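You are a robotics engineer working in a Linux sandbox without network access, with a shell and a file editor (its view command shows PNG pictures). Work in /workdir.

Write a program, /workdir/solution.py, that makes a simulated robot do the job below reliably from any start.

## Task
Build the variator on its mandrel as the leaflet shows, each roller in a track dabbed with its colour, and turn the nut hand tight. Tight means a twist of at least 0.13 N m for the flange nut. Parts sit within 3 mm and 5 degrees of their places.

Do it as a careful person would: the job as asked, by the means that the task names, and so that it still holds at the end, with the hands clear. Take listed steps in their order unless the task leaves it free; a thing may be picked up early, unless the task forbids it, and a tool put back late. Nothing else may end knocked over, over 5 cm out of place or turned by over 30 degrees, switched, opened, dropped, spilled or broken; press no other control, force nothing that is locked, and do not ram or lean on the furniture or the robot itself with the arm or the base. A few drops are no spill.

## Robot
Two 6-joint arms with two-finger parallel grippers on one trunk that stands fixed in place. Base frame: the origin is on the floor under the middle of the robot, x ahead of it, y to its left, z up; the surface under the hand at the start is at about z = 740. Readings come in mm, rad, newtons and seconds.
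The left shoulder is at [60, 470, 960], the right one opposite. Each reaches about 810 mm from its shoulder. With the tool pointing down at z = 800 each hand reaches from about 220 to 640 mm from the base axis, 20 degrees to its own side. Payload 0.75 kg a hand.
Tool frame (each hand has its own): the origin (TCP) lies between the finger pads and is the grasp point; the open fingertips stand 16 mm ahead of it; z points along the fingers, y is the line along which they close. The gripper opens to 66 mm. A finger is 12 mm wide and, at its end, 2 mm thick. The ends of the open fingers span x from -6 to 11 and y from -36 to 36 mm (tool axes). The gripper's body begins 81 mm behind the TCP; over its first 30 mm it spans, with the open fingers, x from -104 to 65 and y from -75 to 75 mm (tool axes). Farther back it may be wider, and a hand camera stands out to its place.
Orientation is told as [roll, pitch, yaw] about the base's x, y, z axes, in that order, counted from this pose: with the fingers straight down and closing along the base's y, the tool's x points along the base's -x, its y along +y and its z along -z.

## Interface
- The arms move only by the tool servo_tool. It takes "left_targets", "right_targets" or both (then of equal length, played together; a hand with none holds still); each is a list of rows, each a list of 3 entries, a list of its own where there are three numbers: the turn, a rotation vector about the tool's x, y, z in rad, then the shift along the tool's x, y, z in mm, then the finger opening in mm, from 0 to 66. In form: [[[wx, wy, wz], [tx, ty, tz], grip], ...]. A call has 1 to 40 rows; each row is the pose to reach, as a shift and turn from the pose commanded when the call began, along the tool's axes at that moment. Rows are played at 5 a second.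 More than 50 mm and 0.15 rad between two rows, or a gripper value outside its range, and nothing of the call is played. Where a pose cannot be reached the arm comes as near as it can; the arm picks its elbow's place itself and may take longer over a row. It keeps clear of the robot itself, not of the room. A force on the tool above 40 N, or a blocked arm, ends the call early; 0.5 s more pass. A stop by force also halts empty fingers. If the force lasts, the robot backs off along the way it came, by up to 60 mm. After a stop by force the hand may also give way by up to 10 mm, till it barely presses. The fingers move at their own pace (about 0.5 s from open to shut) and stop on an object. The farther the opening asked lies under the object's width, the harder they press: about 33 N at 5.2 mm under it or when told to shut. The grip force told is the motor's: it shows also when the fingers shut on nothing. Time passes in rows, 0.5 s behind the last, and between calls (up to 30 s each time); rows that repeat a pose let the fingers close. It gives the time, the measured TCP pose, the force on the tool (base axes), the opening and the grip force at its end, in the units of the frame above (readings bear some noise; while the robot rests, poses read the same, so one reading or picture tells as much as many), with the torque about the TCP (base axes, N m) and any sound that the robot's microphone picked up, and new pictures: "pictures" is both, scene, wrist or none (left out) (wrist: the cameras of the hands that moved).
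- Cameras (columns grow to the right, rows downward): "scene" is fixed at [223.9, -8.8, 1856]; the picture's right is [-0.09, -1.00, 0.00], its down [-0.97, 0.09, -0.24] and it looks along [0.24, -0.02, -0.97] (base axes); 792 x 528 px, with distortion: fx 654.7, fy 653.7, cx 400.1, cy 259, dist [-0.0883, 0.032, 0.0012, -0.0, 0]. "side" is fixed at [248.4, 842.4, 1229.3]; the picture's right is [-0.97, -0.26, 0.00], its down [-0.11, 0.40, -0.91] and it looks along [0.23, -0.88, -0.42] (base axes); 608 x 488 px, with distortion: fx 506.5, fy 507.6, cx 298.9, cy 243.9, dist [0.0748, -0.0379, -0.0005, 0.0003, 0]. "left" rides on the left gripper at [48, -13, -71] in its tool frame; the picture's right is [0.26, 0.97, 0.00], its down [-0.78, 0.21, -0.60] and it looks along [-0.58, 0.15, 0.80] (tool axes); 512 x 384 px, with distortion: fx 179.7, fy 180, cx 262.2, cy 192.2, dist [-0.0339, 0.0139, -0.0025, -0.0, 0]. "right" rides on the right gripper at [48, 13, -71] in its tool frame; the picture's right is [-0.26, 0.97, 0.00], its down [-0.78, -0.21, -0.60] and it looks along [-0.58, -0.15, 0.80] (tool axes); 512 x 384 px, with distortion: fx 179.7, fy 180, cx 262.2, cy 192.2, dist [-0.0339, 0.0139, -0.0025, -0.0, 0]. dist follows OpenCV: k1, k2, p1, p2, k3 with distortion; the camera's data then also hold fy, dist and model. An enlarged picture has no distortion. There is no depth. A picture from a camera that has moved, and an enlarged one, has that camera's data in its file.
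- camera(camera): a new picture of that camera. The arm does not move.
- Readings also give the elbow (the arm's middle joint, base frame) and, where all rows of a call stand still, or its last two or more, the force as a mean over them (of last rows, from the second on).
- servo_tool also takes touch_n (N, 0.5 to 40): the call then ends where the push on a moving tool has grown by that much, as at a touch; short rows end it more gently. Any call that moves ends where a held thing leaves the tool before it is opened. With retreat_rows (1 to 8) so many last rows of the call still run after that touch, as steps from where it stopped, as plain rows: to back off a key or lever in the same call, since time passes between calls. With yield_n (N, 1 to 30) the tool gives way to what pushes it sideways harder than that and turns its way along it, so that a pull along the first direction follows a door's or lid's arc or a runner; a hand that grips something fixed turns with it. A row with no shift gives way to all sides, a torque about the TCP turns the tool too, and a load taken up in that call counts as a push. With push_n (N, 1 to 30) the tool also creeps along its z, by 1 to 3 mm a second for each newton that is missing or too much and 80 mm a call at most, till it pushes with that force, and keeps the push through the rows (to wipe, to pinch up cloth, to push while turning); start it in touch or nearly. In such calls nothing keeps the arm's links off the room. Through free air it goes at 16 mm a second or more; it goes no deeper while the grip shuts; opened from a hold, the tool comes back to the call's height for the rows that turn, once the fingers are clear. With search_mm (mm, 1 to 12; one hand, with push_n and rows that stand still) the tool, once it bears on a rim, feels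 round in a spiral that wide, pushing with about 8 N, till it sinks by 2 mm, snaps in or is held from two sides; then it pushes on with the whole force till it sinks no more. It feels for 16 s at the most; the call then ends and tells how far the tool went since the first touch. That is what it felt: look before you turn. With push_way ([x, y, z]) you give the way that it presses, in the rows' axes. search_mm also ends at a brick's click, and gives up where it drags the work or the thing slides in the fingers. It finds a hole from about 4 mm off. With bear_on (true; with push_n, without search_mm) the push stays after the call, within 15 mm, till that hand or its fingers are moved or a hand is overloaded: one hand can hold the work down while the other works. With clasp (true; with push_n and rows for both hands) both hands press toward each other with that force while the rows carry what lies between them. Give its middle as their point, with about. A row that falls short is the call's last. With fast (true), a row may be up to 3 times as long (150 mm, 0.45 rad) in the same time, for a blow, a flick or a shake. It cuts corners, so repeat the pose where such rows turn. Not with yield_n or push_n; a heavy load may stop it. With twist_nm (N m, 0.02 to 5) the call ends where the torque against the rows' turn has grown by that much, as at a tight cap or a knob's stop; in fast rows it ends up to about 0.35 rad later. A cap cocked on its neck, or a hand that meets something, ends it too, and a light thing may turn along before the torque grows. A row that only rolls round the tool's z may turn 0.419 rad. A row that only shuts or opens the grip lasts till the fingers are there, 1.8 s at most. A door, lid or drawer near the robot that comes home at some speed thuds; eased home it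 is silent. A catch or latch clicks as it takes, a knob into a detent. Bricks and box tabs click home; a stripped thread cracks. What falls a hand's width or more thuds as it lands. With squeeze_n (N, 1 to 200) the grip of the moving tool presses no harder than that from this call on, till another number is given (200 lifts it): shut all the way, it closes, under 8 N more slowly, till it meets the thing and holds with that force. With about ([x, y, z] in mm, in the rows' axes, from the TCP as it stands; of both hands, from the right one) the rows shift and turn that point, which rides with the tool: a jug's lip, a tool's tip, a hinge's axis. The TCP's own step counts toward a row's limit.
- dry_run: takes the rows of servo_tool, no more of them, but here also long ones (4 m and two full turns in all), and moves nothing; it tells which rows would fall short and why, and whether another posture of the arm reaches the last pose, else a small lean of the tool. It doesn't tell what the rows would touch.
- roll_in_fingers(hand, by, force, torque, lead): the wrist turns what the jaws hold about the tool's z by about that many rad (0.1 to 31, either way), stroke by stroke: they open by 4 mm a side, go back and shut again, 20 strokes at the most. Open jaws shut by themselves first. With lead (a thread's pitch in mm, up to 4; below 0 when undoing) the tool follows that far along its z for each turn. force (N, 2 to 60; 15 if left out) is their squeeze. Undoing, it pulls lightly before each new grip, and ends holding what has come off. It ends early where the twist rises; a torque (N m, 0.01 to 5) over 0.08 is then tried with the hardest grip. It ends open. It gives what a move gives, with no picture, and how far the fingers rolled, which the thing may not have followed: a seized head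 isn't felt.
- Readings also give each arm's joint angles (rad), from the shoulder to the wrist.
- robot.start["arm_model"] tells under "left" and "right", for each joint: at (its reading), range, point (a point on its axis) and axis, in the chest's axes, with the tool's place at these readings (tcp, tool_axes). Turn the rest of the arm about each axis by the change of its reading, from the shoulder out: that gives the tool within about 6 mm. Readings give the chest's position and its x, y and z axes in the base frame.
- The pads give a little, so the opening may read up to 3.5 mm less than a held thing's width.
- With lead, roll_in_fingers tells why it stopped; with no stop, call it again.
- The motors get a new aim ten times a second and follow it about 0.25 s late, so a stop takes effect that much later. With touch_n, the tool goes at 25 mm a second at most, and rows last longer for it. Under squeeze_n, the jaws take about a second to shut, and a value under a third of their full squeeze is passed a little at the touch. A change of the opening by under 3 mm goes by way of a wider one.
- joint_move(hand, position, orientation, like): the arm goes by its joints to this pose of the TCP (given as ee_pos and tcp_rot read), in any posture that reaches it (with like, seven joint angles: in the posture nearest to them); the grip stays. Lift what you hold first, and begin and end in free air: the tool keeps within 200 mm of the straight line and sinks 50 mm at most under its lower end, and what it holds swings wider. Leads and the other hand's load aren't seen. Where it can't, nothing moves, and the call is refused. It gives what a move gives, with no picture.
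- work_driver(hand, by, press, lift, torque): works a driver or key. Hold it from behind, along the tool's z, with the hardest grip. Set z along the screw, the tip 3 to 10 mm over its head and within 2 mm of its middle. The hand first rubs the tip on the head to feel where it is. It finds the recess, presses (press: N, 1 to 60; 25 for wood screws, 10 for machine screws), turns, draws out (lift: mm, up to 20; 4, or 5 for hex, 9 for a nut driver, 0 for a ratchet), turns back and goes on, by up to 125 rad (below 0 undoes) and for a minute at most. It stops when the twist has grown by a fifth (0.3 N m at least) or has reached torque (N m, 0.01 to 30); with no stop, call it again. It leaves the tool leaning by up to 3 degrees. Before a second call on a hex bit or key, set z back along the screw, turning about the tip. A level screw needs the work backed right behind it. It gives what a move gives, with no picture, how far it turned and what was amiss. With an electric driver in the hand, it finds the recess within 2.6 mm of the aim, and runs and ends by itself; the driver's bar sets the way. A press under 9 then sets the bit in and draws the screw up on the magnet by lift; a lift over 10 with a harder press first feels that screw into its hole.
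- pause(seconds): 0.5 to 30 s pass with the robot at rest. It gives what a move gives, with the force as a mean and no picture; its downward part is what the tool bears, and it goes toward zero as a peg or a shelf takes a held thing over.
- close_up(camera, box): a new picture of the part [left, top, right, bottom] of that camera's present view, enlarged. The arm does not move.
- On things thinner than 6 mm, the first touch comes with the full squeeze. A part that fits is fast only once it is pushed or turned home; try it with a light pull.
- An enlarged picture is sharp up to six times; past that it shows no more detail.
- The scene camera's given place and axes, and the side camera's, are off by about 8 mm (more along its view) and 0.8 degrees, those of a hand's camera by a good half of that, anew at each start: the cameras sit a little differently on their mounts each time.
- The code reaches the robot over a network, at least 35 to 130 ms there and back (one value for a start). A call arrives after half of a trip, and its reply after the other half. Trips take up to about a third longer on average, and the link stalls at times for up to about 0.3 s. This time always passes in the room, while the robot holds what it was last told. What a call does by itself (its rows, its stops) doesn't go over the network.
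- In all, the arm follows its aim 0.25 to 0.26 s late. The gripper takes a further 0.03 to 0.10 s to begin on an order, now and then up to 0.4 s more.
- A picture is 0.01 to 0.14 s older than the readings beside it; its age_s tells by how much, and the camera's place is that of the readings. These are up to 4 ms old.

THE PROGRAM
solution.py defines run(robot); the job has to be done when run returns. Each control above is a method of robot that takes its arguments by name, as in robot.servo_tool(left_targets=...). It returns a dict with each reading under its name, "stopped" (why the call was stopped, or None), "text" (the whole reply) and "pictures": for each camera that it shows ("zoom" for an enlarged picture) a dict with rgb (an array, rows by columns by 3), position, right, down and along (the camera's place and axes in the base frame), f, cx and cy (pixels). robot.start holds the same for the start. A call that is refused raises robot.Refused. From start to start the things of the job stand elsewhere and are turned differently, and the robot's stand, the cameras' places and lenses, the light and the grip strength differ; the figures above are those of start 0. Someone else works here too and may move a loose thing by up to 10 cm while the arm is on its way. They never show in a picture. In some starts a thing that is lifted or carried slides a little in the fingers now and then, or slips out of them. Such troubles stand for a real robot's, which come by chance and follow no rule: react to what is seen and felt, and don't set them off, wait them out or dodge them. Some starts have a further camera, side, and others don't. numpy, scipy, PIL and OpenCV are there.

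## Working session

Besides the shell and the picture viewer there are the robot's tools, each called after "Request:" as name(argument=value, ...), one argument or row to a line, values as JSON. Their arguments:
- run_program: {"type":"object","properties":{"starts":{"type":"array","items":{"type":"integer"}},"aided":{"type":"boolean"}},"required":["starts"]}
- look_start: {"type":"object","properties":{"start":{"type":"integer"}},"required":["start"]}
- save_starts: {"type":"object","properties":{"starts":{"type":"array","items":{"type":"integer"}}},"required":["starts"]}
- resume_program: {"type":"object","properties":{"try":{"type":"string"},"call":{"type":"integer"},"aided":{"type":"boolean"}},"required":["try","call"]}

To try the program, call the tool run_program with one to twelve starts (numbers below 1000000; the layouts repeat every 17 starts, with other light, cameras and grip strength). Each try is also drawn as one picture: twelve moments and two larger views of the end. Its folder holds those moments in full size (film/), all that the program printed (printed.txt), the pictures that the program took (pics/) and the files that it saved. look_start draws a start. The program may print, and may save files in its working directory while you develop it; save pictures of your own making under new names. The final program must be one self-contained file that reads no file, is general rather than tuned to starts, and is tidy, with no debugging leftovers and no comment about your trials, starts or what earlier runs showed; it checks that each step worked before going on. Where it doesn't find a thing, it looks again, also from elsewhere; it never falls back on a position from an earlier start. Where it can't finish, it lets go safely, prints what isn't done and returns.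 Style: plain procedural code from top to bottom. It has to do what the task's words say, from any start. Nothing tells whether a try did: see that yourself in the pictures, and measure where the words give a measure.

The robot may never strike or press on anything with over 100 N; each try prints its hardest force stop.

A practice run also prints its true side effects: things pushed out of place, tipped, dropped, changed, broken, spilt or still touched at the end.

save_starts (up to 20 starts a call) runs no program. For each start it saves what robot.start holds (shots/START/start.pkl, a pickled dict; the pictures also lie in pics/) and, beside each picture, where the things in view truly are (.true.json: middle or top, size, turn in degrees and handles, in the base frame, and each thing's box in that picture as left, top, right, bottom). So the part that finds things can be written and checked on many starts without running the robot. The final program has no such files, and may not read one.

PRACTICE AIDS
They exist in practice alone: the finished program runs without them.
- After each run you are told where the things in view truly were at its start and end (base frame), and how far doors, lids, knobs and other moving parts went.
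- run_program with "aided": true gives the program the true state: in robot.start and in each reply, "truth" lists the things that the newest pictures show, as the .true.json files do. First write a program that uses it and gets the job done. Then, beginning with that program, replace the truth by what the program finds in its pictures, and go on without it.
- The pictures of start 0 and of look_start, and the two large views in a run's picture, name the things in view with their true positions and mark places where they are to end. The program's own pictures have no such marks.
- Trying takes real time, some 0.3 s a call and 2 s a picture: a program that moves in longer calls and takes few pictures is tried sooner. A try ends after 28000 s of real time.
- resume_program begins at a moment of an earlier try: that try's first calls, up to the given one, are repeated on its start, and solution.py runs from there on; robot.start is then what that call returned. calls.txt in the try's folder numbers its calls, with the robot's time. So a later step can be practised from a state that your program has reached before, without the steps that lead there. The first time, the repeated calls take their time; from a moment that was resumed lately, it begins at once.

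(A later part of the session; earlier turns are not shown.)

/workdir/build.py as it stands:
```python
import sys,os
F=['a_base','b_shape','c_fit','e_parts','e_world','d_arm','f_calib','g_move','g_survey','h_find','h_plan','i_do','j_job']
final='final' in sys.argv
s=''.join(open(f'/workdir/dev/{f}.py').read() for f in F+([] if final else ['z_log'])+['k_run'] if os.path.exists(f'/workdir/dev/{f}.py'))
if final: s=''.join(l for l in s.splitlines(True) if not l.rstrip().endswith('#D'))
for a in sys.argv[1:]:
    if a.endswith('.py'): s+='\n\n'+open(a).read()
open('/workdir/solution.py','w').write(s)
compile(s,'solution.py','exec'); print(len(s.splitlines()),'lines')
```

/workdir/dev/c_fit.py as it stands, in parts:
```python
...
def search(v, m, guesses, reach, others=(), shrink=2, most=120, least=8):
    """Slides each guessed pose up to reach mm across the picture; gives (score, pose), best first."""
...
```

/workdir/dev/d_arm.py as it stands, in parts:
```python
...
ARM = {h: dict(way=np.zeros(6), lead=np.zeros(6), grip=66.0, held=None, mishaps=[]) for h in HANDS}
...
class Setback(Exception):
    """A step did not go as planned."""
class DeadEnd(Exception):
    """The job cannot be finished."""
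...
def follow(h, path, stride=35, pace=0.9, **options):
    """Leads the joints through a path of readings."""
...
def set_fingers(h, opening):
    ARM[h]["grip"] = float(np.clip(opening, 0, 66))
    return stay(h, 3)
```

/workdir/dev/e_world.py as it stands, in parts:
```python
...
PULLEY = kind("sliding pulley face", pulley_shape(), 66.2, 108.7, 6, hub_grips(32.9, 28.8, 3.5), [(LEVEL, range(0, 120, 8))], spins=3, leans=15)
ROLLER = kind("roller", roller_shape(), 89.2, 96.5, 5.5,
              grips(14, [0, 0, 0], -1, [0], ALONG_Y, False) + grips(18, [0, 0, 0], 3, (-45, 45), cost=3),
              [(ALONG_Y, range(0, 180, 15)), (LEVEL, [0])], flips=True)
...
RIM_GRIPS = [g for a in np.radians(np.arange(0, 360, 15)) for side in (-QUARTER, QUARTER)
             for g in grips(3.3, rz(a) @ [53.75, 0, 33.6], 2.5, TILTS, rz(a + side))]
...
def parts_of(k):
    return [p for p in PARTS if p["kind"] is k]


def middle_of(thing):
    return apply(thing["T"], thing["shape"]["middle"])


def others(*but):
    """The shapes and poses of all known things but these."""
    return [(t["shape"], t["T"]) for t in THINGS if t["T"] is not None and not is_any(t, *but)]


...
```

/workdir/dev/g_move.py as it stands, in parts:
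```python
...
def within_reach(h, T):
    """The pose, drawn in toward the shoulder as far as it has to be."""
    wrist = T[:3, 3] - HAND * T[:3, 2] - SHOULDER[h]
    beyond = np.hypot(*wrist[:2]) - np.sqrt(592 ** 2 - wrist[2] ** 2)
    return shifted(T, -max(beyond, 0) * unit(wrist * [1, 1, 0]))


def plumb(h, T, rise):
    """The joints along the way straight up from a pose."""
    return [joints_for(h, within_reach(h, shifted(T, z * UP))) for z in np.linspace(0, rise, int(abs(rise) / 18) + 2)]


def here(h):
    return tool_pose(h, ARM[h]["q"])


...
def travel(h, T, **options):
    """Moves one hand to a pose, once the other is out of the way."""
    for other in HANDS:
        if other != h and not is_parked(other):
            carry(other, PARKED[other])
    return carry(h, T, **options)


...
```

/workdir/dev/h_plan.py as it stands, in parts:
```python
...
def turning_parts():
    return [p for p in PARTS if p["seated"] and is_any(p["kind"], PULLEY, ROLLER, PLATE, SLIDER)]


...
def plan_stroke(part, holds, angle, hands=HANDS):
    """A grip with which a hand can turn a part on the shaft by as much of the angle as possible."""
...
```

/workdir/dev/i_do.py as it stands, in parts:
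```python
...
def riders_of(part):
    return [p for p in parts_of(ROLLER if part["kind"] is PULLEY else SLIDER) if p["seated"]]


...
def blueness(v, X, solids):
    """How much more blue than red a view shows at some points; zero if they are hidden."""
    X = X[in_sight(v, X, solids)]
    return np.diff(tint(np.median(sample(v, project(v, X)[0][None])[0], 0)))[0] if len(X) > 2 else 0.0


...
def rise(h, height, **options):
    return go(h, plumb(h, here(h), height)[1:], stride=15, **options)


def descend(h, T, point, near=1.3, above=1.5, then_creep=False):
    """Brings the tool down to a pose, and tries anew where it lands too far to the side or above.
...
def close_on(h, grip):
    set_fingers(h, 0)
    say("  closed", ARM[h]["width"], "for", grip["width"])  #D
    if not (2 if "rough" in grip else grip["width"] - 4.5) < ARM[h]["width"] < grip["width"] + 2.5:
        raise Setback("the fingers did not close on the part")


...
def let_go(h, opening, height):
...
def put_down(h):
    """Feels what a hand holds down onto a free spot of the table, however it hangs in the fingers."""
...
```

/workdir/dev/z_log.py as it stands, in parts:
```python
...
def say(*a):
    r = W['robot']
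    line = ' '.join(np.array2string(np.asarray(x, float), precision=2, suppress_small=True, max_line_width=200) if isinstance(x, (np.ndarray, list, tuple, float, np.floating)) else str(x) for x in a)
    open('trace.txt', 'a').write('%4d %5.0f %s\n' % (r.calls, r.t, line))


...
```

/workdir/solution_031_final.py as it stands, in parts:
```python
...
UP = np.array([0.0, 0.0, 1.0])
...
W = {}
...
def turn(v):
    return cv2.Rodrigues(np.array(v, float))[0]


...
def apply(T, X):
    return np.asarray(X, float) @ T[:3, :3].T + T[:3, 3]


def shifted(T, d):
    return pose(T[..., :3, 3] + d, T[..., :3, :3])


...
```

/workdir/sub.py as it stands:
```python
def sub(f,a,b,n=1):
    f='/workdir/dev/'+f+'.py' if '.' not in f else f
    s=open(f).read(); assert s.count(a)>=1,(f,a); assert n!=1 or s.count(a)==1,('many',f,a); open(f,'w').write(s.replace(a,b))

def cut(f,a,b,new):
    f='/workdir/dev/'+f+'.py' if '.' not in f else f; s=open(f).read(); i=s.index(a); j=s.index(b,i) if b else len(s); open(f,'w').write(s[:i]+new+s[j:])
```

```bash
cd /workdir; python3 - <<'E'
import glob,re,numpy as np
for f in sorted(glob.glob('runs/03[25]_*/trace.txt')):
    L=open(f).read().splitlines()
    for i,l in enumerate(L):
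        m=re.search(r'settled \[(.*?)\] \[(.*?)\]',l)
        if m:
            miss=np.array(m.group(1).split(),float)
            if miss[2]<-6: 
                last=[x for x in L[:i] if 'PUT' in x or 'MOVE' in x or 'TIGHTEN' in x or 'spin' in x][-1]
                print(f[5:17],l.strip(),'|',last[11:40])
E
```

```text
032_start126 446   648   settled [-3.68 -1.64 -6.9 ] [1.5 0.5 6.8] | PUT roller right True 12.01 2
032_start126 449   651   settled [-2.84 -0.65 -7.07] [2.7 0.6 9.4] | PUT roller right True 12.01 2
032_start126 452   654   settled [-2.23 -0.42 -6.88] [-1.2 -3.  12.7] | PUT roller right True 12.01 2
032_start126 455   658   settled [-1.75 -1.56 -6.01] [ 0.5 -1.6 12.5] | PUT roller right True 12.01 2
032_start126 458   661   settled [-0.71 -0.27 -6.13] [-0.2 -1.1 13.9] | PUT roller right True 12.01 2
032_start126 468   671   settled [-2.23 -2.67 -6.96] [3.  2.9 6.7] | PUT roller right True 12.01 2
032_start126 471   674   settled [-0.99 -2.59 -7.19] [-0.4 -0.9 10.3] | PUT roller right True 12.01 2
032_start126 474   677   settled [-0.92 -1.64 -6.7 ] [-1.3  0.4 12.7] | PUT roller right True 12.01 2
032_start126 477   681   settled [-0.27 -0.78 -6.39] [-3.5 -4.8 12.7] | PUT roller right True 12.01 2
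032_start126 480   684   settled [-1.35 -2.79 -6.62] [-1.7  0.3 15.2] | PUT roller right True 12.01 2
032_start126 483   687   settled [-0.19 -0.68 -6.19] [-5.7 -6.2 16. ] | PUT roller right True 12.01 2
032_start126 490   694   settled [-1.87 -3.09 -6.73] [3.3 3.7 7.7] | PUT roller right True 12.01 2
032_start126 493   697   settled [ 0.08 -2.55 -7.12] [-1.9 -1.4  9.9] | PUT roller right True 12.01 2
032_start126 496   700   settled [-0.21 -0.69 -6.16] [-5.2 -4.9 11.4] | PUT roller right True 12.01 2
032_start126 499   704   settled [-0.07 -1.1  -6.72] [-8.2 -7.7 14.9] | PUT roller right True 12.01 2
032_start126 512   717   settled [-2.7  -0.4  -6.87] [-5.  -6.7  7.8] | PUT roller right True 12.01 2
032_start126 515   720   settled [-1.45  0.29 -6.65] [-4.4 -6.2 11.3] | PUT roller right True 12.01 2
032_start126 518   724   settled [-2.19 -2.93 -6.48] [ 1.   0.7 11.8] | PUT roller right True 12.01 2
032_start126 521   727   settled [-0.78 -1.76 -6.1 ] [-5.8 -6.5 12.4] | PUT roller right True 12.01 2
032_start126 524   730   settled [-0.21  0.17 -6.01] [-2.7 -3.1 15.2] | PUT roller right True 12.01 2
032_start126 527   734   settled [-1.88 -0.49 -6.29] [-2.1 -1.5 16.9] | PUT roller right True 12.01 2
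032_start126 534   740   settled [-3.6  -2.65 -6.86] [3.1 3.8 6.6] | PUT roller right True 12.01 2
032_start126 537   743   settled [-0.88 -0.49 -6.8 ] [-5.8 -8.  10. ] | PUT roller right True 12.01 2
032_start126 540   747   settled [-1.82 -2.57 -6.2 ] [-4.6 -5.4 11.5] | PUT roller right True 12.01 2
032_start126 543   750   settled [-1.54 -2.68 -6.02] [ 0.5 -0.3 11.7] | PUT roller right True 12.01 2
032_start126 546   753   settled [-1.   -0.85 -6.49] [ 1.3  2.2 14.9] | PUT roller right True 12.01 2
032_start126 549   756   settled [-1.53 -0.45 -6.42] [-4.4 -4.5 14.4] | PUT roller right True 12.01 2
032_start126 556   763   settled [-4.37 -1.08 -6.24] [1.8 0.3 8.1] | PUT roller right True 12.01 2
032_start126 559   766   settled [-1.76 -1.72 -7.17] [-1.5 -4.9 10.9] | PUT roller right True 12.01 2
032_start126 562   770   settled [-1.09 -1.43 -6.72] [-6.1 -8.5 13.8] | PUT roller right True 12.01 2
032_start126 565   773   settled [-2.37 -2.13 -6.38] [ 2.2  2.4 12.7] | PUT roller right True 12.01 2
032_start126 568   776   settled [-1.33 -0.38 -6.21] [-6.5 -9.  16.5] | PUT roller right True 12.01 2
032_start126 578   786   settled [-3.96 -0.53 -7.26] [3.6 2.7 9.2] | PUT roller right True 12.01 2
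032_start126 581   790   settled [-1.02 -0.07 -6.92] [-4.  -6.9 10.8] | PUT roller right True 12.01 2
032_start126 584   793   settled [-3.04 -1.97 -6.88] [ 0.6 -2.6 11.5] | PUT roller right True 12.01 2
032_start126 587   796   settled [-0.57 -0.29 -6.22] [ 0.8 -2.2 12.7] | PUT roller right True 12.01 2
032_start126 590   800   settled [-0.26 -0.82 -6.54] [ -9.9 -11.8  16.7] | PUT roller right True 12.01 2
032_start126 593   803   settled [-1.24 -2.57 -6.12] [-1.5 -2.7 14.6] | PUT roller right True 12.01 2
032_start126 600   809   settled [-2.84 -0.12 -6.82] [-5.3 -7.6  9.7] | PUT roller right True 12.01 2
032_start126 603   812   settled [-1.96 -1.63 -6.43] [ 3.   3.3 10.9] | PUT roller right True 12.01 2
032_start126 606   816   settled [-2.11 -2.01 -6.73] [ 2.3  0.8 11.9] | PUT roller right True 12.01 2
032_start126 609   819   settled [-0.9  -0.66 -6.24] [-2.6 -5.2 14.5] | PUT roller right True 12.01 2
032_start126 615   826   settled [-0.77 -0.52 -6.05] [-8.7 -9.2 15.3] | PUT roller right True 12.01 2
032_start126 645   878   settled [-2.28 -2.66 -7.15] [1.  1.1 7.2] | PUT roller right True 12.62 4
032_start126 648   881   settled [ 0.68 -1.86 -6.66] [-8.6 -8.4 11.8] | PUT roller right True 12.62 4
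032_start126 651   885   settled [-1.97 -4.36 -6.56] [ 1.5  5.1 10.8] | PUT roller right True 12.62 4
032_start126 654   888   settled [-0.55 -0.32 -6.35] [-5.8 -5.5 13.3] | PUT roller right True 12.62 4
032_start126 657   892   settled [-1.04 -1.   -6.55] [ 1.   1.1 14. ] | PUT roller right True 12.62 4
032_start126 660   895   settled [-1.27 -1.9  -6.46] [ 0.3  0.9 16.5] | PUT roller right True 12.62 4
032_start126 667   901   settled [-3.43 -1.91 -6.27] [3.1 4.5 6.8] | PUT roller right True 12.62 4
032_start126 670   904   settled [-0.37 -1.39 -7.18] [-4.8 -5.9 11.7] | PUT roller right True 12.62 4
032_start126 673   908   settled [ 0.39 -3.43 -6.69] [-1.6  0.6  9.4] | PUT roller right True 12.62 4
032_start126 679   914   settled [-1.39 -0.04 -6.07] [-1.6 -0.8 12. ] | PUT roller right True 12.62 4
032_start126 682   918   settled [-2.3  -0.24 -6.37] [ 0.   1.  14.3] | PUT roller right True 12.62 4
032_start126 689   924   settled [-1.43 -1.11 -6.62] [ -6.9 -10.7   8.5] | PUT roller right True 12.62 4
032_start126 692   928   settled [-1.44 -0.77 -6.73] [-3.8 -4.3  9.6] | PUT roller right True 12.62 4
032_start126 695   931   settled [-2.07 -0.77 -6.83] [ 0.6  0.8 13. ] | PUT roller right True 12.62 4
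032_start126 698   934   settled [-2.15 -0.66 -6.63] [ 0.5 -0.7 13.2] | PUT roller right True 12.62 4
032_start126 701   938   settled [-1.01 -0.13 -6.43] [-0.5 -2.5 14.4] | PUT roller right True 12.62 4
032_start126 704   941   settled [-1.94 -0.55 -6.45] [-7.2 -9.3 18.4] | PUT roller right True 12.62 4
032_start126 711   948   settled [-3.21  0.28 -7.02] [-2.6 -5.7  8.2] | PUT roller right True 12.62 4
032_start126 714   951   settled [-0.04 -1.58 -6.34] [-5.9 -8.9 10.6] | PUT roller right True 12.62 4
032_start126 717   954   settled [ 0.21 -1.41 -6.27] [-6.3 -7.5  9.2] | PUT roller right True 12.62 4
032_start126 720   958   settled [-0.48 -1.06 -6.15] [-3.5 -4.3 11.9] | PUT roller right True 12.62 4
032_start126 723   961   settled [-1.53 -0.47 -6.03] [-0.7 -1.9 12.5] | PUT roller right True 12.62 4
032_start126 726   964   settled [-1.9   0.7  -6.14] [-3.2 -5.6 15.6] | PUT roller right True 12.62 4
032_start126 733   971   settled [-3.49  0.46 -6.98] [-3.8 -7.2  8.4] | PUT roller right True 12.62 4
032_start126 736   974   settled [-0.46 -1.14 -6.44] [-5.5 -6.4  7.2] | PUT roller right True 12.62 4
032_start126 739   978   settled [ 0.19 -1.57 -6.44] [-3.9 -6.6 10.4] | PUT roller right True 12.62 4
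032_start126 742   981   settled [ 0.2  -1.47 -6.13] [-1.6 -2.3 11.5] | PUT roller right True 12.62 4
032_start126 755   994   settled [-2.78 -0.19 -7.35] [1.3 0.8 6.9] | PUT roller right True 12.62 4
032_start126 758   997   settled [-0.79 -0.88 -6.96] [-4.6 -8.3 13.6] | PUT roller right True 12.62 4
032_start126 761  1001   settled [-1.04 -2.46 -6.15] [ 1.7  2.5 11.1] | PUT roller right True 12.62 4
032_start126 764  1004   settled [ 0.09 -0.81 -6.08] [-4.8 -7.9 13.8] | PUT roller right True 12.62 4
032_start126 767  1007   settled [-0.35 -1.22 -6.06] [-0.7  0.8 14.3] | PUT roller right True 12.62 4
032_start126 777  1017   settled [-5.39  2.2  -6.58] [ -7.4 -11.1   7.9] | PUT roller right True 12.62 4
032_start126 780  1021   settled [ 1.61 -2.94 -6.43] [-1.1 -2.4 10.1] | PUT roller right True 12.62 4
032_start126 783  1024   settled [ 1.09 -2.05 -6.63] [-5.8 -7.8 13. ] | PUT roller right True 12.62 4
032_start126 786  1027   settled [ 0.58 -2.18 -6.32] [-4.2 -5.6 13. ] | PUT roller right True 12.62 4
032_start126 789  1031   settled [-1.19 -1.42 -6.41] [ 0.2  0.9 14.9] | PUT roller right True 12.62 4
032_start126 792  1034   settled [-2.27 -0.64 -6.1 ] [ 2.1  3.  15.8] | PUT roller right True 12.62 4
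032_start126 799  1040   settled [-5.04 -0.34 -6.04] [7.4 7.3 8.2] | PUT roller right True 12.62 4
032_start126 802  1044   settled [ 1.2  -0.93 -6.79] [-6.  -8.5 10.5] | PUT roller right True 12.62 4
032_start126 805  1047   settled [ 0.2  -2.48 -6.19] [-5.8 -7.7  9.7] | PUT roller right True 12.62 4
032_start126 808  1050   settled [-0.35 -1.7  -6.19] [ 0.4 -1.1  9.9] | PUT roller right True 12.62 4
032_start126 814  1057   settled [-1.86  0.93 -6.08] [-7.7 -8.  14.8] | PUT roller right True 12.62 4
032_start126 841  1105   settled [-2.03 -0.86 -6.81] [-1.3 -0.4  9. ] | PUT roller right True 12.37 3
032_start126 844  1108   settled [ 0.79 -3.82 -7.02] [-5.5 -3.5 12.7] | PUT roller right True 12.37 3
032_start126 847  1112   settled [-0.3  -2.52 -6.61] [-2.6 -1.4 12.2] | PUT roller right True 12.37 3
032_start126 850  1115   settled [-0.81 -0.89 -6.12] [-6.2 -6.9 14.4] | PUT roller right True 12.37 3
032_start126 856  1122   settled [-2.05 -1.09 -6.41] [-1.9  2.2 14.9] | PUT roller right True 12.37 3
032_start126 863  1128   settled [-5.35 -0.16 -6.1 ] [4.9 4.8 7. ] | PUT roller right True 12.37 3
032_start126 866  1132   settled [-1.22 -0.23 -6.84] [-1.8 -5.5  9. ] | PUT roller right True 12.37 3
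032_start126 869  1135   settled [-0.41 -1.68 -6.55] [-5.3 -6.5 12.4] | PUT roller right True 12.37 3
032_start126 872  1138   settled [-0.43 -2.34 -6.46] [-5.2 -7.3 15.1] | PUT roller right True 12.37 3
032_start126 885  1152   settled [-2.98 -0.45 -6.5 ] [4.  6.1 9.1] | PUT roller right True 12.37 3
032_start126 888  1155   settled [ 2.86 -2.59 -6.76] [-9.9 -9.6 12. ] | PUT roller right True 12.37 3
032_start126 894  1162   settled [-1.5  -0.7  -6.62] [-7.9 -8.9 13.8] | PUT roller right True 12.37 3
032_start126 897  1165   settled [-1.61 -2.17 -6.52] [-0.2 -0.1 15.5] | PUT roller right True 12.37 3
032_start126 900  1168   settled [-0.67 -2.58 -6.33] [-0.1  1.2 15.4] | PUT roller right True 12.37 3
032_start126 907  1174   settled [-2.89 -2.04 -7.24] [-1.3 -2.7  6.6] | PUT roller right True 12.37 3
032_start126 910  1178   settled [-0.61 -3.17 -6.36] [-3.8 -4.6  8.4] | PUT roller right True 12.37 3
032_start126 913  1181   settled [-0.11 -2.81 -6.96] [-4.8 -3.9 10.8] | PUT roller right True 12.37 3
032_start126 916  1185   settled [-1.44 -1.36 -6.06] [-7.1 -8.2 14.4] | PUT roller right True 12.37 3
032_start126 919  1188   settled [-1.74 -0.96 -6.06] [-0.7  0.2 12.7] | PUT roller right True 12.37 3
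032_start126 929  1198   settled [-2.86 -0.66 -6.81] [-1.4 -3.3  6.8] | PUT roller right True 12.37 3
032_start126 932  1201   settled [-0.71 -0.16 -6.64] [-5.7 -8.6  9.6] | PUT roller right True 12.37 3
032_start126 935  1205   settled [-1.85 -2.37 -6.12] [1.1 0.1 9.7] | PUT roller right True 12.37 3
032_start126 938  1208   settled [-1.31 -0.81 -6.24] [ 1.1  1.9 11.7] | PUT roller right True 12.37 3
032_start126 944  1214   settled [-1.06  0.58 -6.04] [-4.2 -7.7 15.6] | PUT roller right True 12.37 3
032_start126 951  1221   settled [-3.    0.05 -7.15] [-1.8 -3.7  7.8] | PUT roller right True 12.37 3
032_start126 954  1224   settled [-2.31 -1.45 -6.75] [ 0.8 -0.6 11.1] | PUT roller right True 12.37 3
032_start126 957  1228   settled [ 0.26 -1.01 -6.59] [-2.9 -4.6 12.8] | PUT roller right True 12.37 3
032_start126 960  1231   settled [ 0.44 -1.98 -6.18] [-4.1 -6.6 14.2] | PUT roller right True 12.37 3
032_start126 963  1234   settled [ 0.28 -1.5  -6.3 ] [-2.6 -3.1 15.2] | PUT roller right True 12.37 3
032_start126 966  1238   settled [-0.43 -1.64 -6.08] [-5.9 -8.  15.3] | PUT roller right True 12.37 3
032_start126 973  1244   settled [-5.37 -1.58 -6.61] [3.7 5.6 6.9] | PUT roller right True 12.37 3
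032_start126 976  1248   settled [ 3.18 -3.47 -6.69] [-9.1 -8.5 11.2] | PUT roller right True 12.37 3
032_start126 988  1261   settled [ 2.79 -6.51 -6.17] [-4.   0.9 19.8] | PUT roller right True 12.37 3
032_start126 1013  1292   settled [-1.02 -0.58 -6.81] [ -8.2 -11.8   7.7] | PUT roller right True 12.13 4
032_start126 1016  1296   settled [ 1.98 -3.49 -6.73] [-7.5 -6.2 12.2] | PUT roller right True 12.13 4
032_start126 1019  1299   settled [-0.66 -2.74 -6.71] [-1.1  1.9 11.7] | PUT roller right True 12.13 4
032_start126 1022  1302   settled [-1.91 -0.2  -6.21] [-3.7 -4.5 12.9] | PUT roller right True 12.13 4
032_start126 1025  1306   settled [-3.02  0.48 -6.22] [ 1.7  3.9 16.2] | PUT roller right True 12.13 4
032_start126 1028  1310   settled [-0.91 -2.21 -6.22] [-3.9 -5.6 19.8] | PUT roller right True 12.13 4
032_start126 1035  1316   settled [-2.41 -0.58 -7.25] [ 0.6 -0.6  8.3] | PUT roller right True 12.13 4
032_start126 1038  1319   settled [-1.82 -0.63 -6.76] [-2.9 -4.6 10.6] | PUT roller right True 12.13 4
032_start126 1041  1322   settled [-2.   -2.28 -6.55] [ 0.  -0.2 12.7] | PUT roller right True 12.13 4
032_start126 1044  1326   settled [-2.07 -1.54 -6.26] [ 0.2 -1.1 14.5] | PUT roller right True 12.13 4
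032_start126 1047  1329   settled [-2.03 -0.78 -6.26] [-0.7 -2.5 14.4] | PUT roller right True 12.13 4
032_start126 1050  1332   settled [-2.23 -1.11 -6.25] [-2.5 -2.2 14.9] | PUT roller right True 12.13 4
032_start126 1057  1339   settled [-2.99 -0.53 -6.11] [1.6 0.  7. ] | PUT roller right True 12.13 4
032_start126 1060  1342   settled [ 0.32 -0.99 -6.21] [ 1.2  3.8 11.1] | PUT roller right True 12.13 4
032_start126 1063  1346   settled [ 0.77 -1.51 -6.2 ] [-2.3 -1.  12. ] | PUT roller right True 12.13 4
032_start126 1082  1364   settled [-1.5  -0.31 -6.55] [-4.3 -6.5  6.7] | PUT roller right True 12.73 4
032_start126 1088  1370   settled [-0.3  -0.65 -6.47] [-0.9 -4.1 10.7] | PUT roller right True 12.73 4
032_start126 1094  1377   settled [-0.82 -2.39 -6.15] [-1.3  0.1 12. ] | PUT roller right True 12.73 4
032_start126 1104  1386   settled [-4.55  2.3  -6.11] [ -6.6 -14.9   4.9] | PUT roller right True 12.73 4
032_start126 1110  1393   settled [-2.01 -0.28 -6.62] [-3.  -5.6  9.7] | PUT roller right True 12.73 4
032_start126 1113  1396   settled [-1.73 -0.3  -6.62] [-4.  -8.  11.1] | PUT roller right True 12.73 4
032_start126 1116  1400   settled [-2.49 -1.25 -6.61] [ 2.1  4.  14. ] | PUT roller right True 12.73 4
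032_start126 1119  1403   settled [-2.12  0.1  -6.13] [-0.8 -2.  14.5] | PUT roller right True 12.73 4
032_start126 1129  1411   settled [-2.44 -0.81 -6.96] [ 7.1 10.3  8.8] | PUT roller right True 17.46 4
032_start126 1132  1415   settled [-0.61 -2.54 -6.96] [ 3.   5.8 11.5] | PUT roller right True 17.46 4
032_start126 1135  1418   settled [-0.73 -1.57 -6.67] [ 2.5  4.3 13. ] | PUT roller right True 17.46 4
032_start126 1138  1421   settled [-0.98 -0.48 -6.57] [ -6.  -11.7  13.8] | PUT roller right True 17.46 4
032_start126 1141  1424   settled [-2.52  0.02 -6.46] [ -6.  -10.3  15. ] | PUT roller right True 17.46 4
032_start126 1144  1428   settled [-2.69 -0.02 -6.46] [ 0.3 -0.9 17.5] | PUT roller right True 17.46 4
032_start126 1151  1435   settled [-4.68  1.05 -6.16] [ 6.5 11.1  6.2] | PUT roller right True 17.46 4
032_start126 1154  1438   settled [ 2.04 -2.87 -6.43] [ 6.5 11.4  9.3] | PUT roller right True 17.46 4
032_start126 1157  1442   settled [-0.08 -2.07 -6.51] [ 2.   6.3 10.6] | PUT roller right True 17.46 4
032_start126 1160  1446   settled [-1.57 -0.78 -6.21] [ 4.7 10.2 10.4] | PUT roller right True 17.46 4
032_start126 1192  1491   settled [ 0.01  2.32 -6.5 ] [-6.1  5.   7.8] | PUT roller left True 11.73 2 
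032_start126 1195  1495   settled [-1.62  1.68 -6.71] [ 0.9 -3.2 11.2] | PUT roller left True 11.73 2 
032_start126 1198  1498   settled [ 0.07  0.55 -6.72] [-7.1  7.6 16. ] | PUT roller left True 11.73 2 
032_start126 1201  1501   settled [-0.73  3.48 -6.44] [-1.7 -0.3 17.8] | PUT roller left True 11.73 2 
032_start126 1204  1505   settled [-0.3   1.38 -6.08] [-6.2  4.  17. ] | PUT roller left True 11.73 2 
032_start126 1207  1508   settled [-0.45  0.41 -6.2 ] [-4.   0.8 24.1] | PUT roller left True 11.73 2 
032_start126 1214  1515   settled [-0.21  2.73 -6.74] [ 4.9 -7.2 10.8] | PUT roller left True 11.73 2 
032_start126 1217  1518   settled [-4.07  3.   -6.16] [ 5.9 -7.3 11.4] | PUT roller left True 11.73 2 
032_start126 1220  1521   settled [-1.63  1.24 -6.9 ] [ 1.7 -2.3 15.3] | PUT roller left True 11.73 2 
032_start126 1223  1525   settled [-0.71  1.14 -6.16] [-7.3  7.7 14.3] | PUT roller left True 11.73 2 
032_start126 1226  1528   settled [ 0.38  1.42 -6.48] [-9.9 10.5 18.8] | PUT roller left True 11.73 2 
032_start126 1229  1531   settled [-1.5   2.84 -6.08] [-7.3  6.8 18.5] | PUT roller left True 11.73 2 
032_start126 1236  1538   settled [-0.97  2.76 -6.61] [ 6.3 -8.  10.2] | PUT roller left True 11.73 2 
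032_start126 1239  1541   settled [-4.26  3.6  -6.3 ] [-1.2  0.9 10.7] | PUT roller left True 11.73 2 
032_start126 1242  1544   settled [-2.61  1.18 -6.74] [ 3.9 -3.3 15.3] | PUT roller left True 11.73 2 
032_start126 1245  1548   settled [-0.94  0.02 -6.55] [-2.5  3.1 17. ] | PUT roller left True 11.73 2 
032_start126 1248  1551   settled [-0.53  3.65 -6.7 ] [-0.1 -2.2 21.5] | PUT roller left True 11.73 2 
032_start126 1251  1554   settled [-1.17  2.7  -6.34] [ 2.9 -4.3 21.3] | PUT roller left True 11.73 2 
032_start126 1258  1561   settled [-2.34  1.14 -7.32] [ 3.4 -5.  11.9] | PUT roller left True 11.73 2 
032_start126 1261  1564   settled [-0.08  0.87 -7.  ] [-12.9  12.3  15.4] | PUT roller left True 11.73 2 
032_start126 1264  1568   settled [-1.91  3.3  -6.73] [ 2.9 -4.1 15.8] | PUT roller left True 11.73 2 
032_start126 1267  1571   settled [-0.66  1.62 -6.6 ] [ 0.5 -1.  19.1] | PUT roller left True 11.73 2 
032_start126 1270  1574   settled [-2.59  2.62 -6.58] [ 1.2 -2.8 18.6] | PUT roller left True 11.73 2 
032_start126 1273  1578   settled [-0.87  0.41 -6.5 ] [-3.2  2.9 19.5] | PUT roller left True 11.73 2 
032_start126 1280  1584   settled [-4.62  0.1  -6.76] [ 2.7 -1.8  8.8] | PUT roller left True 11.73 2 
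032_start126 1283  1587   settled [-1.51  0.85 -7.37] [ 0.1  1.9 14.2] | PUT roller left True 11.73 2 
032_start126 1286  1590   settled [-1.01  1.05 -6.63] [-1.2  1.2 15.4] | PUT roller left True 11.73 2 
032_start126 1289  1594   settled [-1.82  0.72 -6.67] [ 2.7 -1.8 20. ] | PUT roller left True 11.73 2 
032_start126 1292  1597   settled [-2.78  1.57 -6.44] [-0.6  1.6 18.1] | PUT roller left True 11.73 2 
032_start126 1295  1600   settled [-3.02  1.63 -6.18] [10.1 -8.2 19.4] | PUT roller left True 11.73 2 
032_start126 1302  1607   settled [-3.43 -0.63 -7.21] [ 3.9 -3.  12.8] | PUT roller left True 11.73 2 
032_start126 1305  1610   settled [-1.94 -0.23 -6.42] [-4.7  7.2 11.5] | PUT roller left True 11.73 2 
032_start126 1308  1613   settled [ 0.07  0.36 -6.93] [-12.5  15.1  19.4] | PUT roller left True 11.73 2 
032_start126 1311  1617   settled [-2.83  4.03 -6.51] [-1.2  2.2 15.1] | PUT roller left True 11.73 2 
032_start126 1314  1620   settled [ 0.77  0.65 -6.2 ] [ 1.  -1.  20.8] | PUT roller left True 11.73 2 
032_start126 1324  1630   settled [-2.42  2.47 -7.06] [ 0.7 -1.   9. ] | PUT roller left True 11.73 2 
032_start126 1327  1633   settled [ 0.38 -0.31 -7.13] [-9.2  8.  17.3] | PUT roller left True 11.73 2 
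032_start126 1330  1636   settled [-0.92  4.11 -6.44] [ 1.1 -3.2 15.5] | PUT roller left True 11.73 2 
032_start126 1333  1640   settled [ 0.03  1.7  -6.54] [-3.7  1.9 16.8] | PUT roller left True 11.73 2 
032_start126 1336  1643   settled [-0.86  1.62 -6.96] [-1.7 -1.5 25. ] | PUT roller left True 11.73 2 
032_start126 1339  1646   settled [-2.39  1.47 -6.35] [-10.3   8.6  21. ] | PUT roller left True 11.73 2 
032_start126 1346  1653   settled [-1.67  0.59 -7.13] [ 3.  -3.8 13.8] | PUT roller left True 11.73 2 
032_start126 1349  1656   settled [-0.31  0.78 -7.18] [-11.9  11.3  16.1] | PUT roller left True 11.73 2 
032_start126 1352  1660   settled [-2.54  4.6  -7.05] [-0.9  1.  18.8] | PUT roller left True 11.73 2 
032_start126 1355  1663   settled [-1.21  1.6  -6.52] [-4.7  2.8 18.3] | PUT roller left True 11.73 2 
032_start126 1358  1666   settled [ 0.54 -0.17 -6.25] [-6.4  3.6 27.3] | PUT roller left True 11.73 2 
032_start126 1387  1707   settled [ 0.07  3.42 -7.29] [ 4.2 -6.4 11.3] | PUT roller left True 12.12 5 
032_start126 1390  1710   settled [-0.82  2.31 -7.13] [-3.3  1.7 14.2] | PUT roller left True 12.12 5 
032_start126 1393  1713   settled [-3.27  1.88 -6.96] [ 0.  -1.4 17. ] | PUT roller left True 12.12 5 
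032_start126 1396  1717   settled [-1.6   1.49 -6.66] [ 2.3 -3.1 19.2] | PUT roller left True 12.12 5 
032_start126 1399  1720   settled [ 0.34  0.34 -6.08] [-9.2  7.7 21.9] | PUT roller left True 12.12 5 
032_start126 1402  1723   settled [-1.35  1.96 -6.46] [-3.9  4.7 20.5] | PUT roller left True 12.12 5 
032_start126 1409  1730   settled [-0.83  2.08 -6.93] [-5.2  4.5  8.8] | PUT roller left True 12.12 5 
032_start126 1412  1733   settled [-0.9   1.55 -6.77] [ 5.5 -5.5 14. ] | PUT roller left True 12.12 5 
032_start126 1415  1736   settled [-0.93  2.26 -7.05] [-7.4  6.9 16. ] | PUT roller left True 12.12 5 
032_start126 1418  1740   settled [-1.27  1.89 -6.35] [-0.5 -1.2 15.3] | PUT roller left True 12.12 5 
032_start126 1431  1753   settled [-4.16 -0.58 -7.01] [2.2 1.3 8.4] | PUT roller left True 12.12 5 
032_start126 1434  1756   settled [-2.35  1.46 -6.97] [ 1.3 -1.2 13.1] | PUT roller left True 12.12 5 
032_start126 1437  1760   settled [-1.39  1.09 -6.7 ] [ 2.4 -1.8 17.9] | PUT roller left True 12.12 5 
032_start126 1440  1763   settled [-1.33  1.   -6.44] [-0.9  3.3 17.2] | PUT roller left True 12.12 5 
032_start126 1443  1766   settled [-2.86  2.96 -6.32] [ 3.6 -4.7 16.9] | PUT roller left True 12.12 5 
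032_start126 1446  1770   settled [-0.44 -0.27 -6.3 ] [-2.8  5.3 17.6] | PUT roller left True 12.12 5 
032_start126 1453  1776   settled [ 0.51  1.78 -7.03] [-5.4  2.8 10.1] | PUT roller left True 12.12 5 
032_start126 1456  1779   settled [-0.51  1.92 -6.58] [-3.3  1.9 12. ] | PUT roller left True 12.12 5 
032_start126 1459  1783   settled [-1.44  3.74 -6.75] [ 0.8 -3.4 16.7] | PUT roller left True 12.12 5 
032_start126 1462  1786   settled [-1.68  1.34 -6.39] [-1.7 -0.9 14.8] | PUT roller left True 12.12 5 
032_start126 1465  1789   settled [-0.59  1.15 -6.53] [-4.   0.3 20.4] | PUT roller left True 12.12 5 
032_start126 1468  1793   settled [-2.89  1.56 -6.28] [ 1.2 -2.6 16.6] | PUT roller left True 12.12 5 
032_start126 1475  1799   settled [-2.9  -0.56 -6.79] [-3.7  5.5  9.7] | PUT roller left True 12.12 5 
032_start126 1478  1802   settled [-2.45  0.87 -6.7 ] [ 2.  -0.8 11.9] | PUT roller left True 12.12 5 
032_start126 1481  1806   settled [-1.09  0.88 -6.65] [ 1.8 -0.9 12.7] | PUT roller left True 12.12 5 
032_start126 1484  1809   settled [-3.85  1.7  -6.09] [-0.2  2.7 16.9] | PUT roller left True 12.12 5 
032_start126 1497  1822   settled [-2.49  0.25 -6.95] [ 5.7 -4.8 11.4] | PUT roller left True 12.12 5 
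032_start126 1500  1825   settled [-0.99  0.46 -6.59] [ 0.1 -0.2 14. ] | PUT roller left True 12.12 5 
032_start126 1503  1828   settled [-1.49  0.46 -6.73] [-4.5  4.5 14.7] | PUT roller left True 12.12 5 
032_start126 1506  1832   settled [-2.41  0.61 -6.65] [ 3.9 -2.6 18.5] | PUT roller left True 12.12 5 
032_start126 1509  1835   settled [-0.45  0.14 -6.04] [-9.6 11.3 18.9] | PUT roller left True 12.12 5 
032_start126 1512  1838   settled [-3.02  2.92 -6.16] [ 0.8  1.4 20. ] | PUT roller left True 12.12 5 
032_start126 1519  1845   settled [ 1.36  0.26 -6.93] [-11.5  11.3   8.9] | PUT roller left True 12.12 5 
032_start126 1522  1848   settled [-2.34  1.73 -6.55] [-1.3 -0.1 11. ] | PUT roller left True 12.12 5 
032_start126 1525  1852   settled [ 1.83  2.18 -6.62] [-2.  -0.4 15.8] | PUT roller left True 12.12 5 
032_start126 1528  1855   settled [-2.7   3.28 -6.38] [ 3.6 -6.3 15.1] | PUT roller left True 12.12 5 
032_start126 1531  1858   settled [-1.54  0.55 -6.83] [ 0.  -0.1 20.8] | PUT roller left True 12.12 5 
032_start126 1534  1862   settled [-0.69  1.11 -6.58] [-13.5  11.4  21.1] | PUT roller left True 12.12 5 
032_start126 1542  1875   settled [-2.98  1.36 -7.06] [ 2.9 -2.8  9.6] | PUT roller left True 12.68 3 
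032_start126 1545  1878   settled [-1.39  0.49 -7.09] [-1.   1.6 13.2] | PUT roller left True 12.68 3 
032_start126 1548  1882   settled [-1.69  1.62 -6.85] [ 4.3 -5.1 16.6] | PUT roller left True 12.68 3 
032_start126 1551  1885   settled [-1.87  1.73 -6.93] [-1.8  1.5 17. ] | PUT roller left True 12.68 3 
032_start126 1554  1888   settled [-2.35  1.38 -6.67] [ 3.1 -4.4 17.7] | PUT roller left True 12.68 3 
032_start126 1557  1892   settled [-1.69 -0.3  -6.61] [-4.3  5.4 19.2] | PUT roller left True 12.68 3 
032_start133 661  1011   settled [ -0.48  -1.49 -21.84] [0.9 2.5 3.6] | PUT nylon slider right True 1
035_start154 170   259   settled [ -3.02  12.18 -25.09] [ 8.7 -5.7  6.6] | PUT sliding pulley face left 
035_start162 969  1558   settled [-2.15  1.4  -6.07] [ 1.1 -1.1  3.5] | PUT flange nut left True 14.0
035_start164 763  1144   settled [ -2.22   7.61 -14.32] [-0.3 -6.7 15.1] | MOVE nylon slider left 25.8 2
035_start169 111   163   settled [ -8.3    1.1  -21.09] [ 1.3 -1.1 15.8] | MOVE boss left 14.66 1 36
035_start169 112   164   settled [ -8.1    1.42 -20.93] [-0.2  0.1 29.4] | MOVE boss left 14.66 1 36
035_start169 251   356   settled [ -0.42   4.37 -20.08] [ 1.5 -0.1 -0.1] | PUT sliding pulley face left 
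```

```bash
cd /workdir; cat > /tmp/ed12.py <<'E'
import sys; sys.path.insert(0,'/workdir')
from sub import sub,cut
sub('i_do','''        if aside < near + 0.15 * n and -above - 0.15 * n < miss[2] < 1.5 + 0.25 * n:
            return
''','''        if aside < near + 0.15 * n and -above - 0.15 * n < miss[2] < 1.5 + 0.25 * n:
            return
        if miss[2] < -6.5 and ARM[h]["force"][2] > 14:
            break
''')
sub('i_do','''        set_fingers(h, ARM[h]["width"] + 3.2)
    reply = follow(h, plumb(h, here(h), height)[1:], stride=15)
    if reply["stopped"]:
''','''        set_fingers(h, ARM[h]["width"] + 3.2)
        path = plumb(h, shifted(here(h), -12 * here(h)[:3, 2]), height)
    else:
        path = plumb(h, here(h), height)[1:]
    if follow(h, path, stride=15)["stopped"]:
''')
sub('i_do','''        if left < k["drop"] or (n > 3 and left < leg["lift"] + 1.5):
''','''        if left < k["drop"] or (n > 3 and left < leg["lift"] + 1.5):
            if k is ROLLER:
                # Fingers that still press down would sink beside the track as they open.
                rise(h, 1.2)
''')
sub('i_do','''def see_work(h):''','''def unseat(part):
    part.update(T=None, seated=False, last=middle_of(part), goal=part["T"])


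def see_work(h):''')
sub('i_do','''        raise Setback("the mandrel is not where it was")
''','''        raise Setback("the mandrel is not where it was")
    if len(wheels) == 1 and len(scores) == 2 and scores[1] < 0.25:
        wheels[0].update(counted=None, aboard=wheels[0].get("aboard") or riders_of(wheels[0]))
        for part in turning_parts():
            unseat(part)
        raise Setback("the sliding pulley face has left its seat")
''')
sub('i_do','''(-0.74, 0, -0.68)]), riders_of(face)
''','''(-0.74, 0, -0.68)]), riders_of(face) or face.get("aboard")
''')
sub('i_do','''            fillings[n] = fillings[n] or blueness(v, apply(track, patch + [30.7, 0, 27]), others(*seated))
''','''            fillings[n] = fillings[n] or blueness(v, apply(track, patch + [30.7, 0, 27]), others(*riders_of(face)))
''')
sub('i_do','''    for part in seated:
        part.update(T=None, seated=False, last=middle_of(part), goal=part["T"])
''','''    for part in riders_of(face):
        unseat(part)
''')
sub('i_do','riders_of(face) or face.get("aboard")\n','riders_of(face) or face.get("aboard", [])\n')
sub('i_do','''    face["counted"] = len(riders_of(face))
''','''    face.update(counted=len(riders_of(face)), aboard=[])
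''')
sub('i_do','''    A knock may throw a roller out, or spin the face unseen by a third of a turn."""''','''    A knock may throw a roller out, or spin the face unseen by a third of a turn; a face that was seated anew may have rollers aboard."""''')
sub('j_job','''        part = ARM[h]["held"]
        if part:
            leg =''','''        part = ARM[h]["held"]
        if part and part["kind"] is not k and "rough" not in part["grip"]:
            return put_down(h)
        if part:
            leg =''')
E
python3 /tmp/ed12.py; cat x7.py; sed -n '/^def read_tracks/,/^def is_home/p' dev/i_do.py
```

```text
_fit_on, _advance, _survey = fit_on, advance, survey
RNG = None


def fit_on(part, leg):
    h, k = leg["hand"], part["kind"]
    if is_any(k, RING, WASHER) and not part.get("shoved"):
        part["shoved"] = True
        move_work(shifted(about_shaft(RNG.uniform(-0.3, 0.3)) @ MANDREL["T"], rz(RNG.uniform(1.6, 4.7))[:, 0] * RNG.uniform(30, 95)))
        say("SHOVED")
        return
    if part.get("dropped") or is_any(k, PULLEY, PLATE):
        return _fit_on(part, leg)
    part["dropped"], part["goal"] = True, leg["to"]
    T = lookout(h, part, leg["to"])
    back = unit((here(h)[:3, 3] - T[:3, 3]) * [1, 1, 0])
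    d = RNG.choice([30, 50, 75, 90]) if k is not BOSS else RNG.choice([75, 110])
    if k is SHIM:
        d = RNG.choice([30, 75, 90])
    travel(h, within_reach(h, shifted(T, d * back + 15 * UP * (d > 20))))
    set_fingers(h, ARM[h]["width"] + 5)
    tips = apply(here(h), [3.7, 0, 15.2])
    say("DROPPED", k["name"], d, tips)
    part.update(T=None, last=tips)
    ARM[h]["held"] = None
    raise Setback("dropped")


def build():
    fails = {}
    for _ in range(150):
        part = next((p for p in PARTS if not p["seated"]), None)
        if part is None or W["time"] > 1300:
            return
        k = part["kind"]
        checkpoint(k["name"])
        try:
            find_work() if W.get("work in doubt") else advance(k)
        except (Setback, DeadEnd) as setback:
            say("SETBACK", setback)
            fails[k["name"]] = fails.get(k["name"], 0) + 1 + 3 * ("not found" in str(setback)) + ("no way" in str(setback))
            if k is ROLLER:
                parts_of(PULLEY)[0]["counted"] = None
            note_mishap()
            get_clear()
            if fails[k["name"]] > 2 + is_any(k, BOSS, PULLEY, PLATE) and not any(a["held"] for a in ARM.values()):
                say("GIVEN UP", k["name"])
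                if is_any(k, BOSS, PULLEY, PLATE):
                    return
                PARTS[:] = [p for p in PARTS if p is not part]
                parts_of(PULLEY)[0]["counted"] = len(parts_of(ROLLER))


def survey():
    global RNG
    RNG = np.random.default_rng(int(abs(ARM["left"]["q"]).sum() * 1e5))
    _survey()
    for k in (ROLLER, SLIDER):
        keep = min((p for p in parts_of(k) if p["T"] is not None), key=lambda p: np.linalg.norm(p["T"][:3, 3] - MANDREL["T"][:3, 3]))
        PARTS[:] = [p for p in PARTS if p["kind"] is not k or p is keep]
def read_tracks():
    """Notes which colour each track of the seated pulley face is dabbed with, and which tracks hold a roller.

    A knock may throw a roller out, or spin the face unseen by a third of a turn; a face that was seated anew may have rollers aboard."""
    face, dabs, fillings, earlier = parts_of(PULLEY)[0], np.zeros(6), np.zeros(6), []
    patch, seated = 2.2 * np.array([(0, 0, 0), (0, 1, 0), (0, -1, 0), (0.74, 0, 0.68), (-0.74, 0, -0.68)]), riders_of(face) or face.get("aboard", [])
    while (not fillings.all() if seated else np.count_nonzero(dabs) < 5) and len(earlier) < 4:
        v = see_work(go_to_see(middle_of(face), 190, earlier, 900))
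        for n, track in enumerate(face["T"] @ pose(R=rz(TRACKS))):
            dabs[n] += blueness(v, apply(track, DAB + patch + 0.2 * UP), others())
            fillings[n] = fillings[n] or blueness(v, apply(track, patch + [30.7, 0, 27]), others(*riders_of(face)))
    say("tracks", dabs, fillings)  #D
    face.setdefault("dabs", ["blue" if b > np.median(dabs) else "yellow" for b in dabs])
    for part in riders_of(face):
        unseat(part)
    for T, dab, filling in sorted(zip(roller_places(), face["dabs"], fillings), key=lambda track: track[2] == 0):
        part = next((p for p in seated if p["colour"] == dab and not p["seated"]), None)
        if part and (filling == 0 or filling * (1 if dab == "blue" else -1) > 0.33):
            part.update(T=T, seated=True)
    face.update(counted=len(riders_of(face)), aboard=[])


def is_home(k, T, goal):
```

```bash
cd /workdir; cat > x8.py <<'E'
_advance = advance
X8 = dict(done=False)


def advance(k):
    face = parts_of(PULLEY)[0]
    if X8["done"] and face["seated"] and face.get("counted") is not None and len(riders_of(face)) >= 3:
        raise DeadEnd("experiment over")
    if W["time"] > 800:
        raise DeadEnd("experiment too long")
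    if k is ROLLER and not X8["done"] and len(riders_of(face)) == 2 and not any(a["held"] for a in ARM.values()):
        X8["done"] = True
        stroke = plan_stroke(face, RIM_GRIPS, 0.1)
        h, grip = stroke["hand"], stroke["grip"]
        ARM[h]["grip"] = stroke["opening"]
        travel(h, within_reach(h, shifted(face["T"] @ grip["G"], 35 * UP)))
        see_work(h)
        descend(h, face["T"] @ grip["G"], grip["pad"])
        close_on(h, grip)
        rise(h, 39)
        say("LIFTED")
        let_go(h, stroke["opening"] + 4, 40)
        see_work(h)
        say("STILL SEATED")
        face["counted"] = None
        return
    return _advance(k)
E
python3 build.py x8.py
```

```text
2507 lines
```

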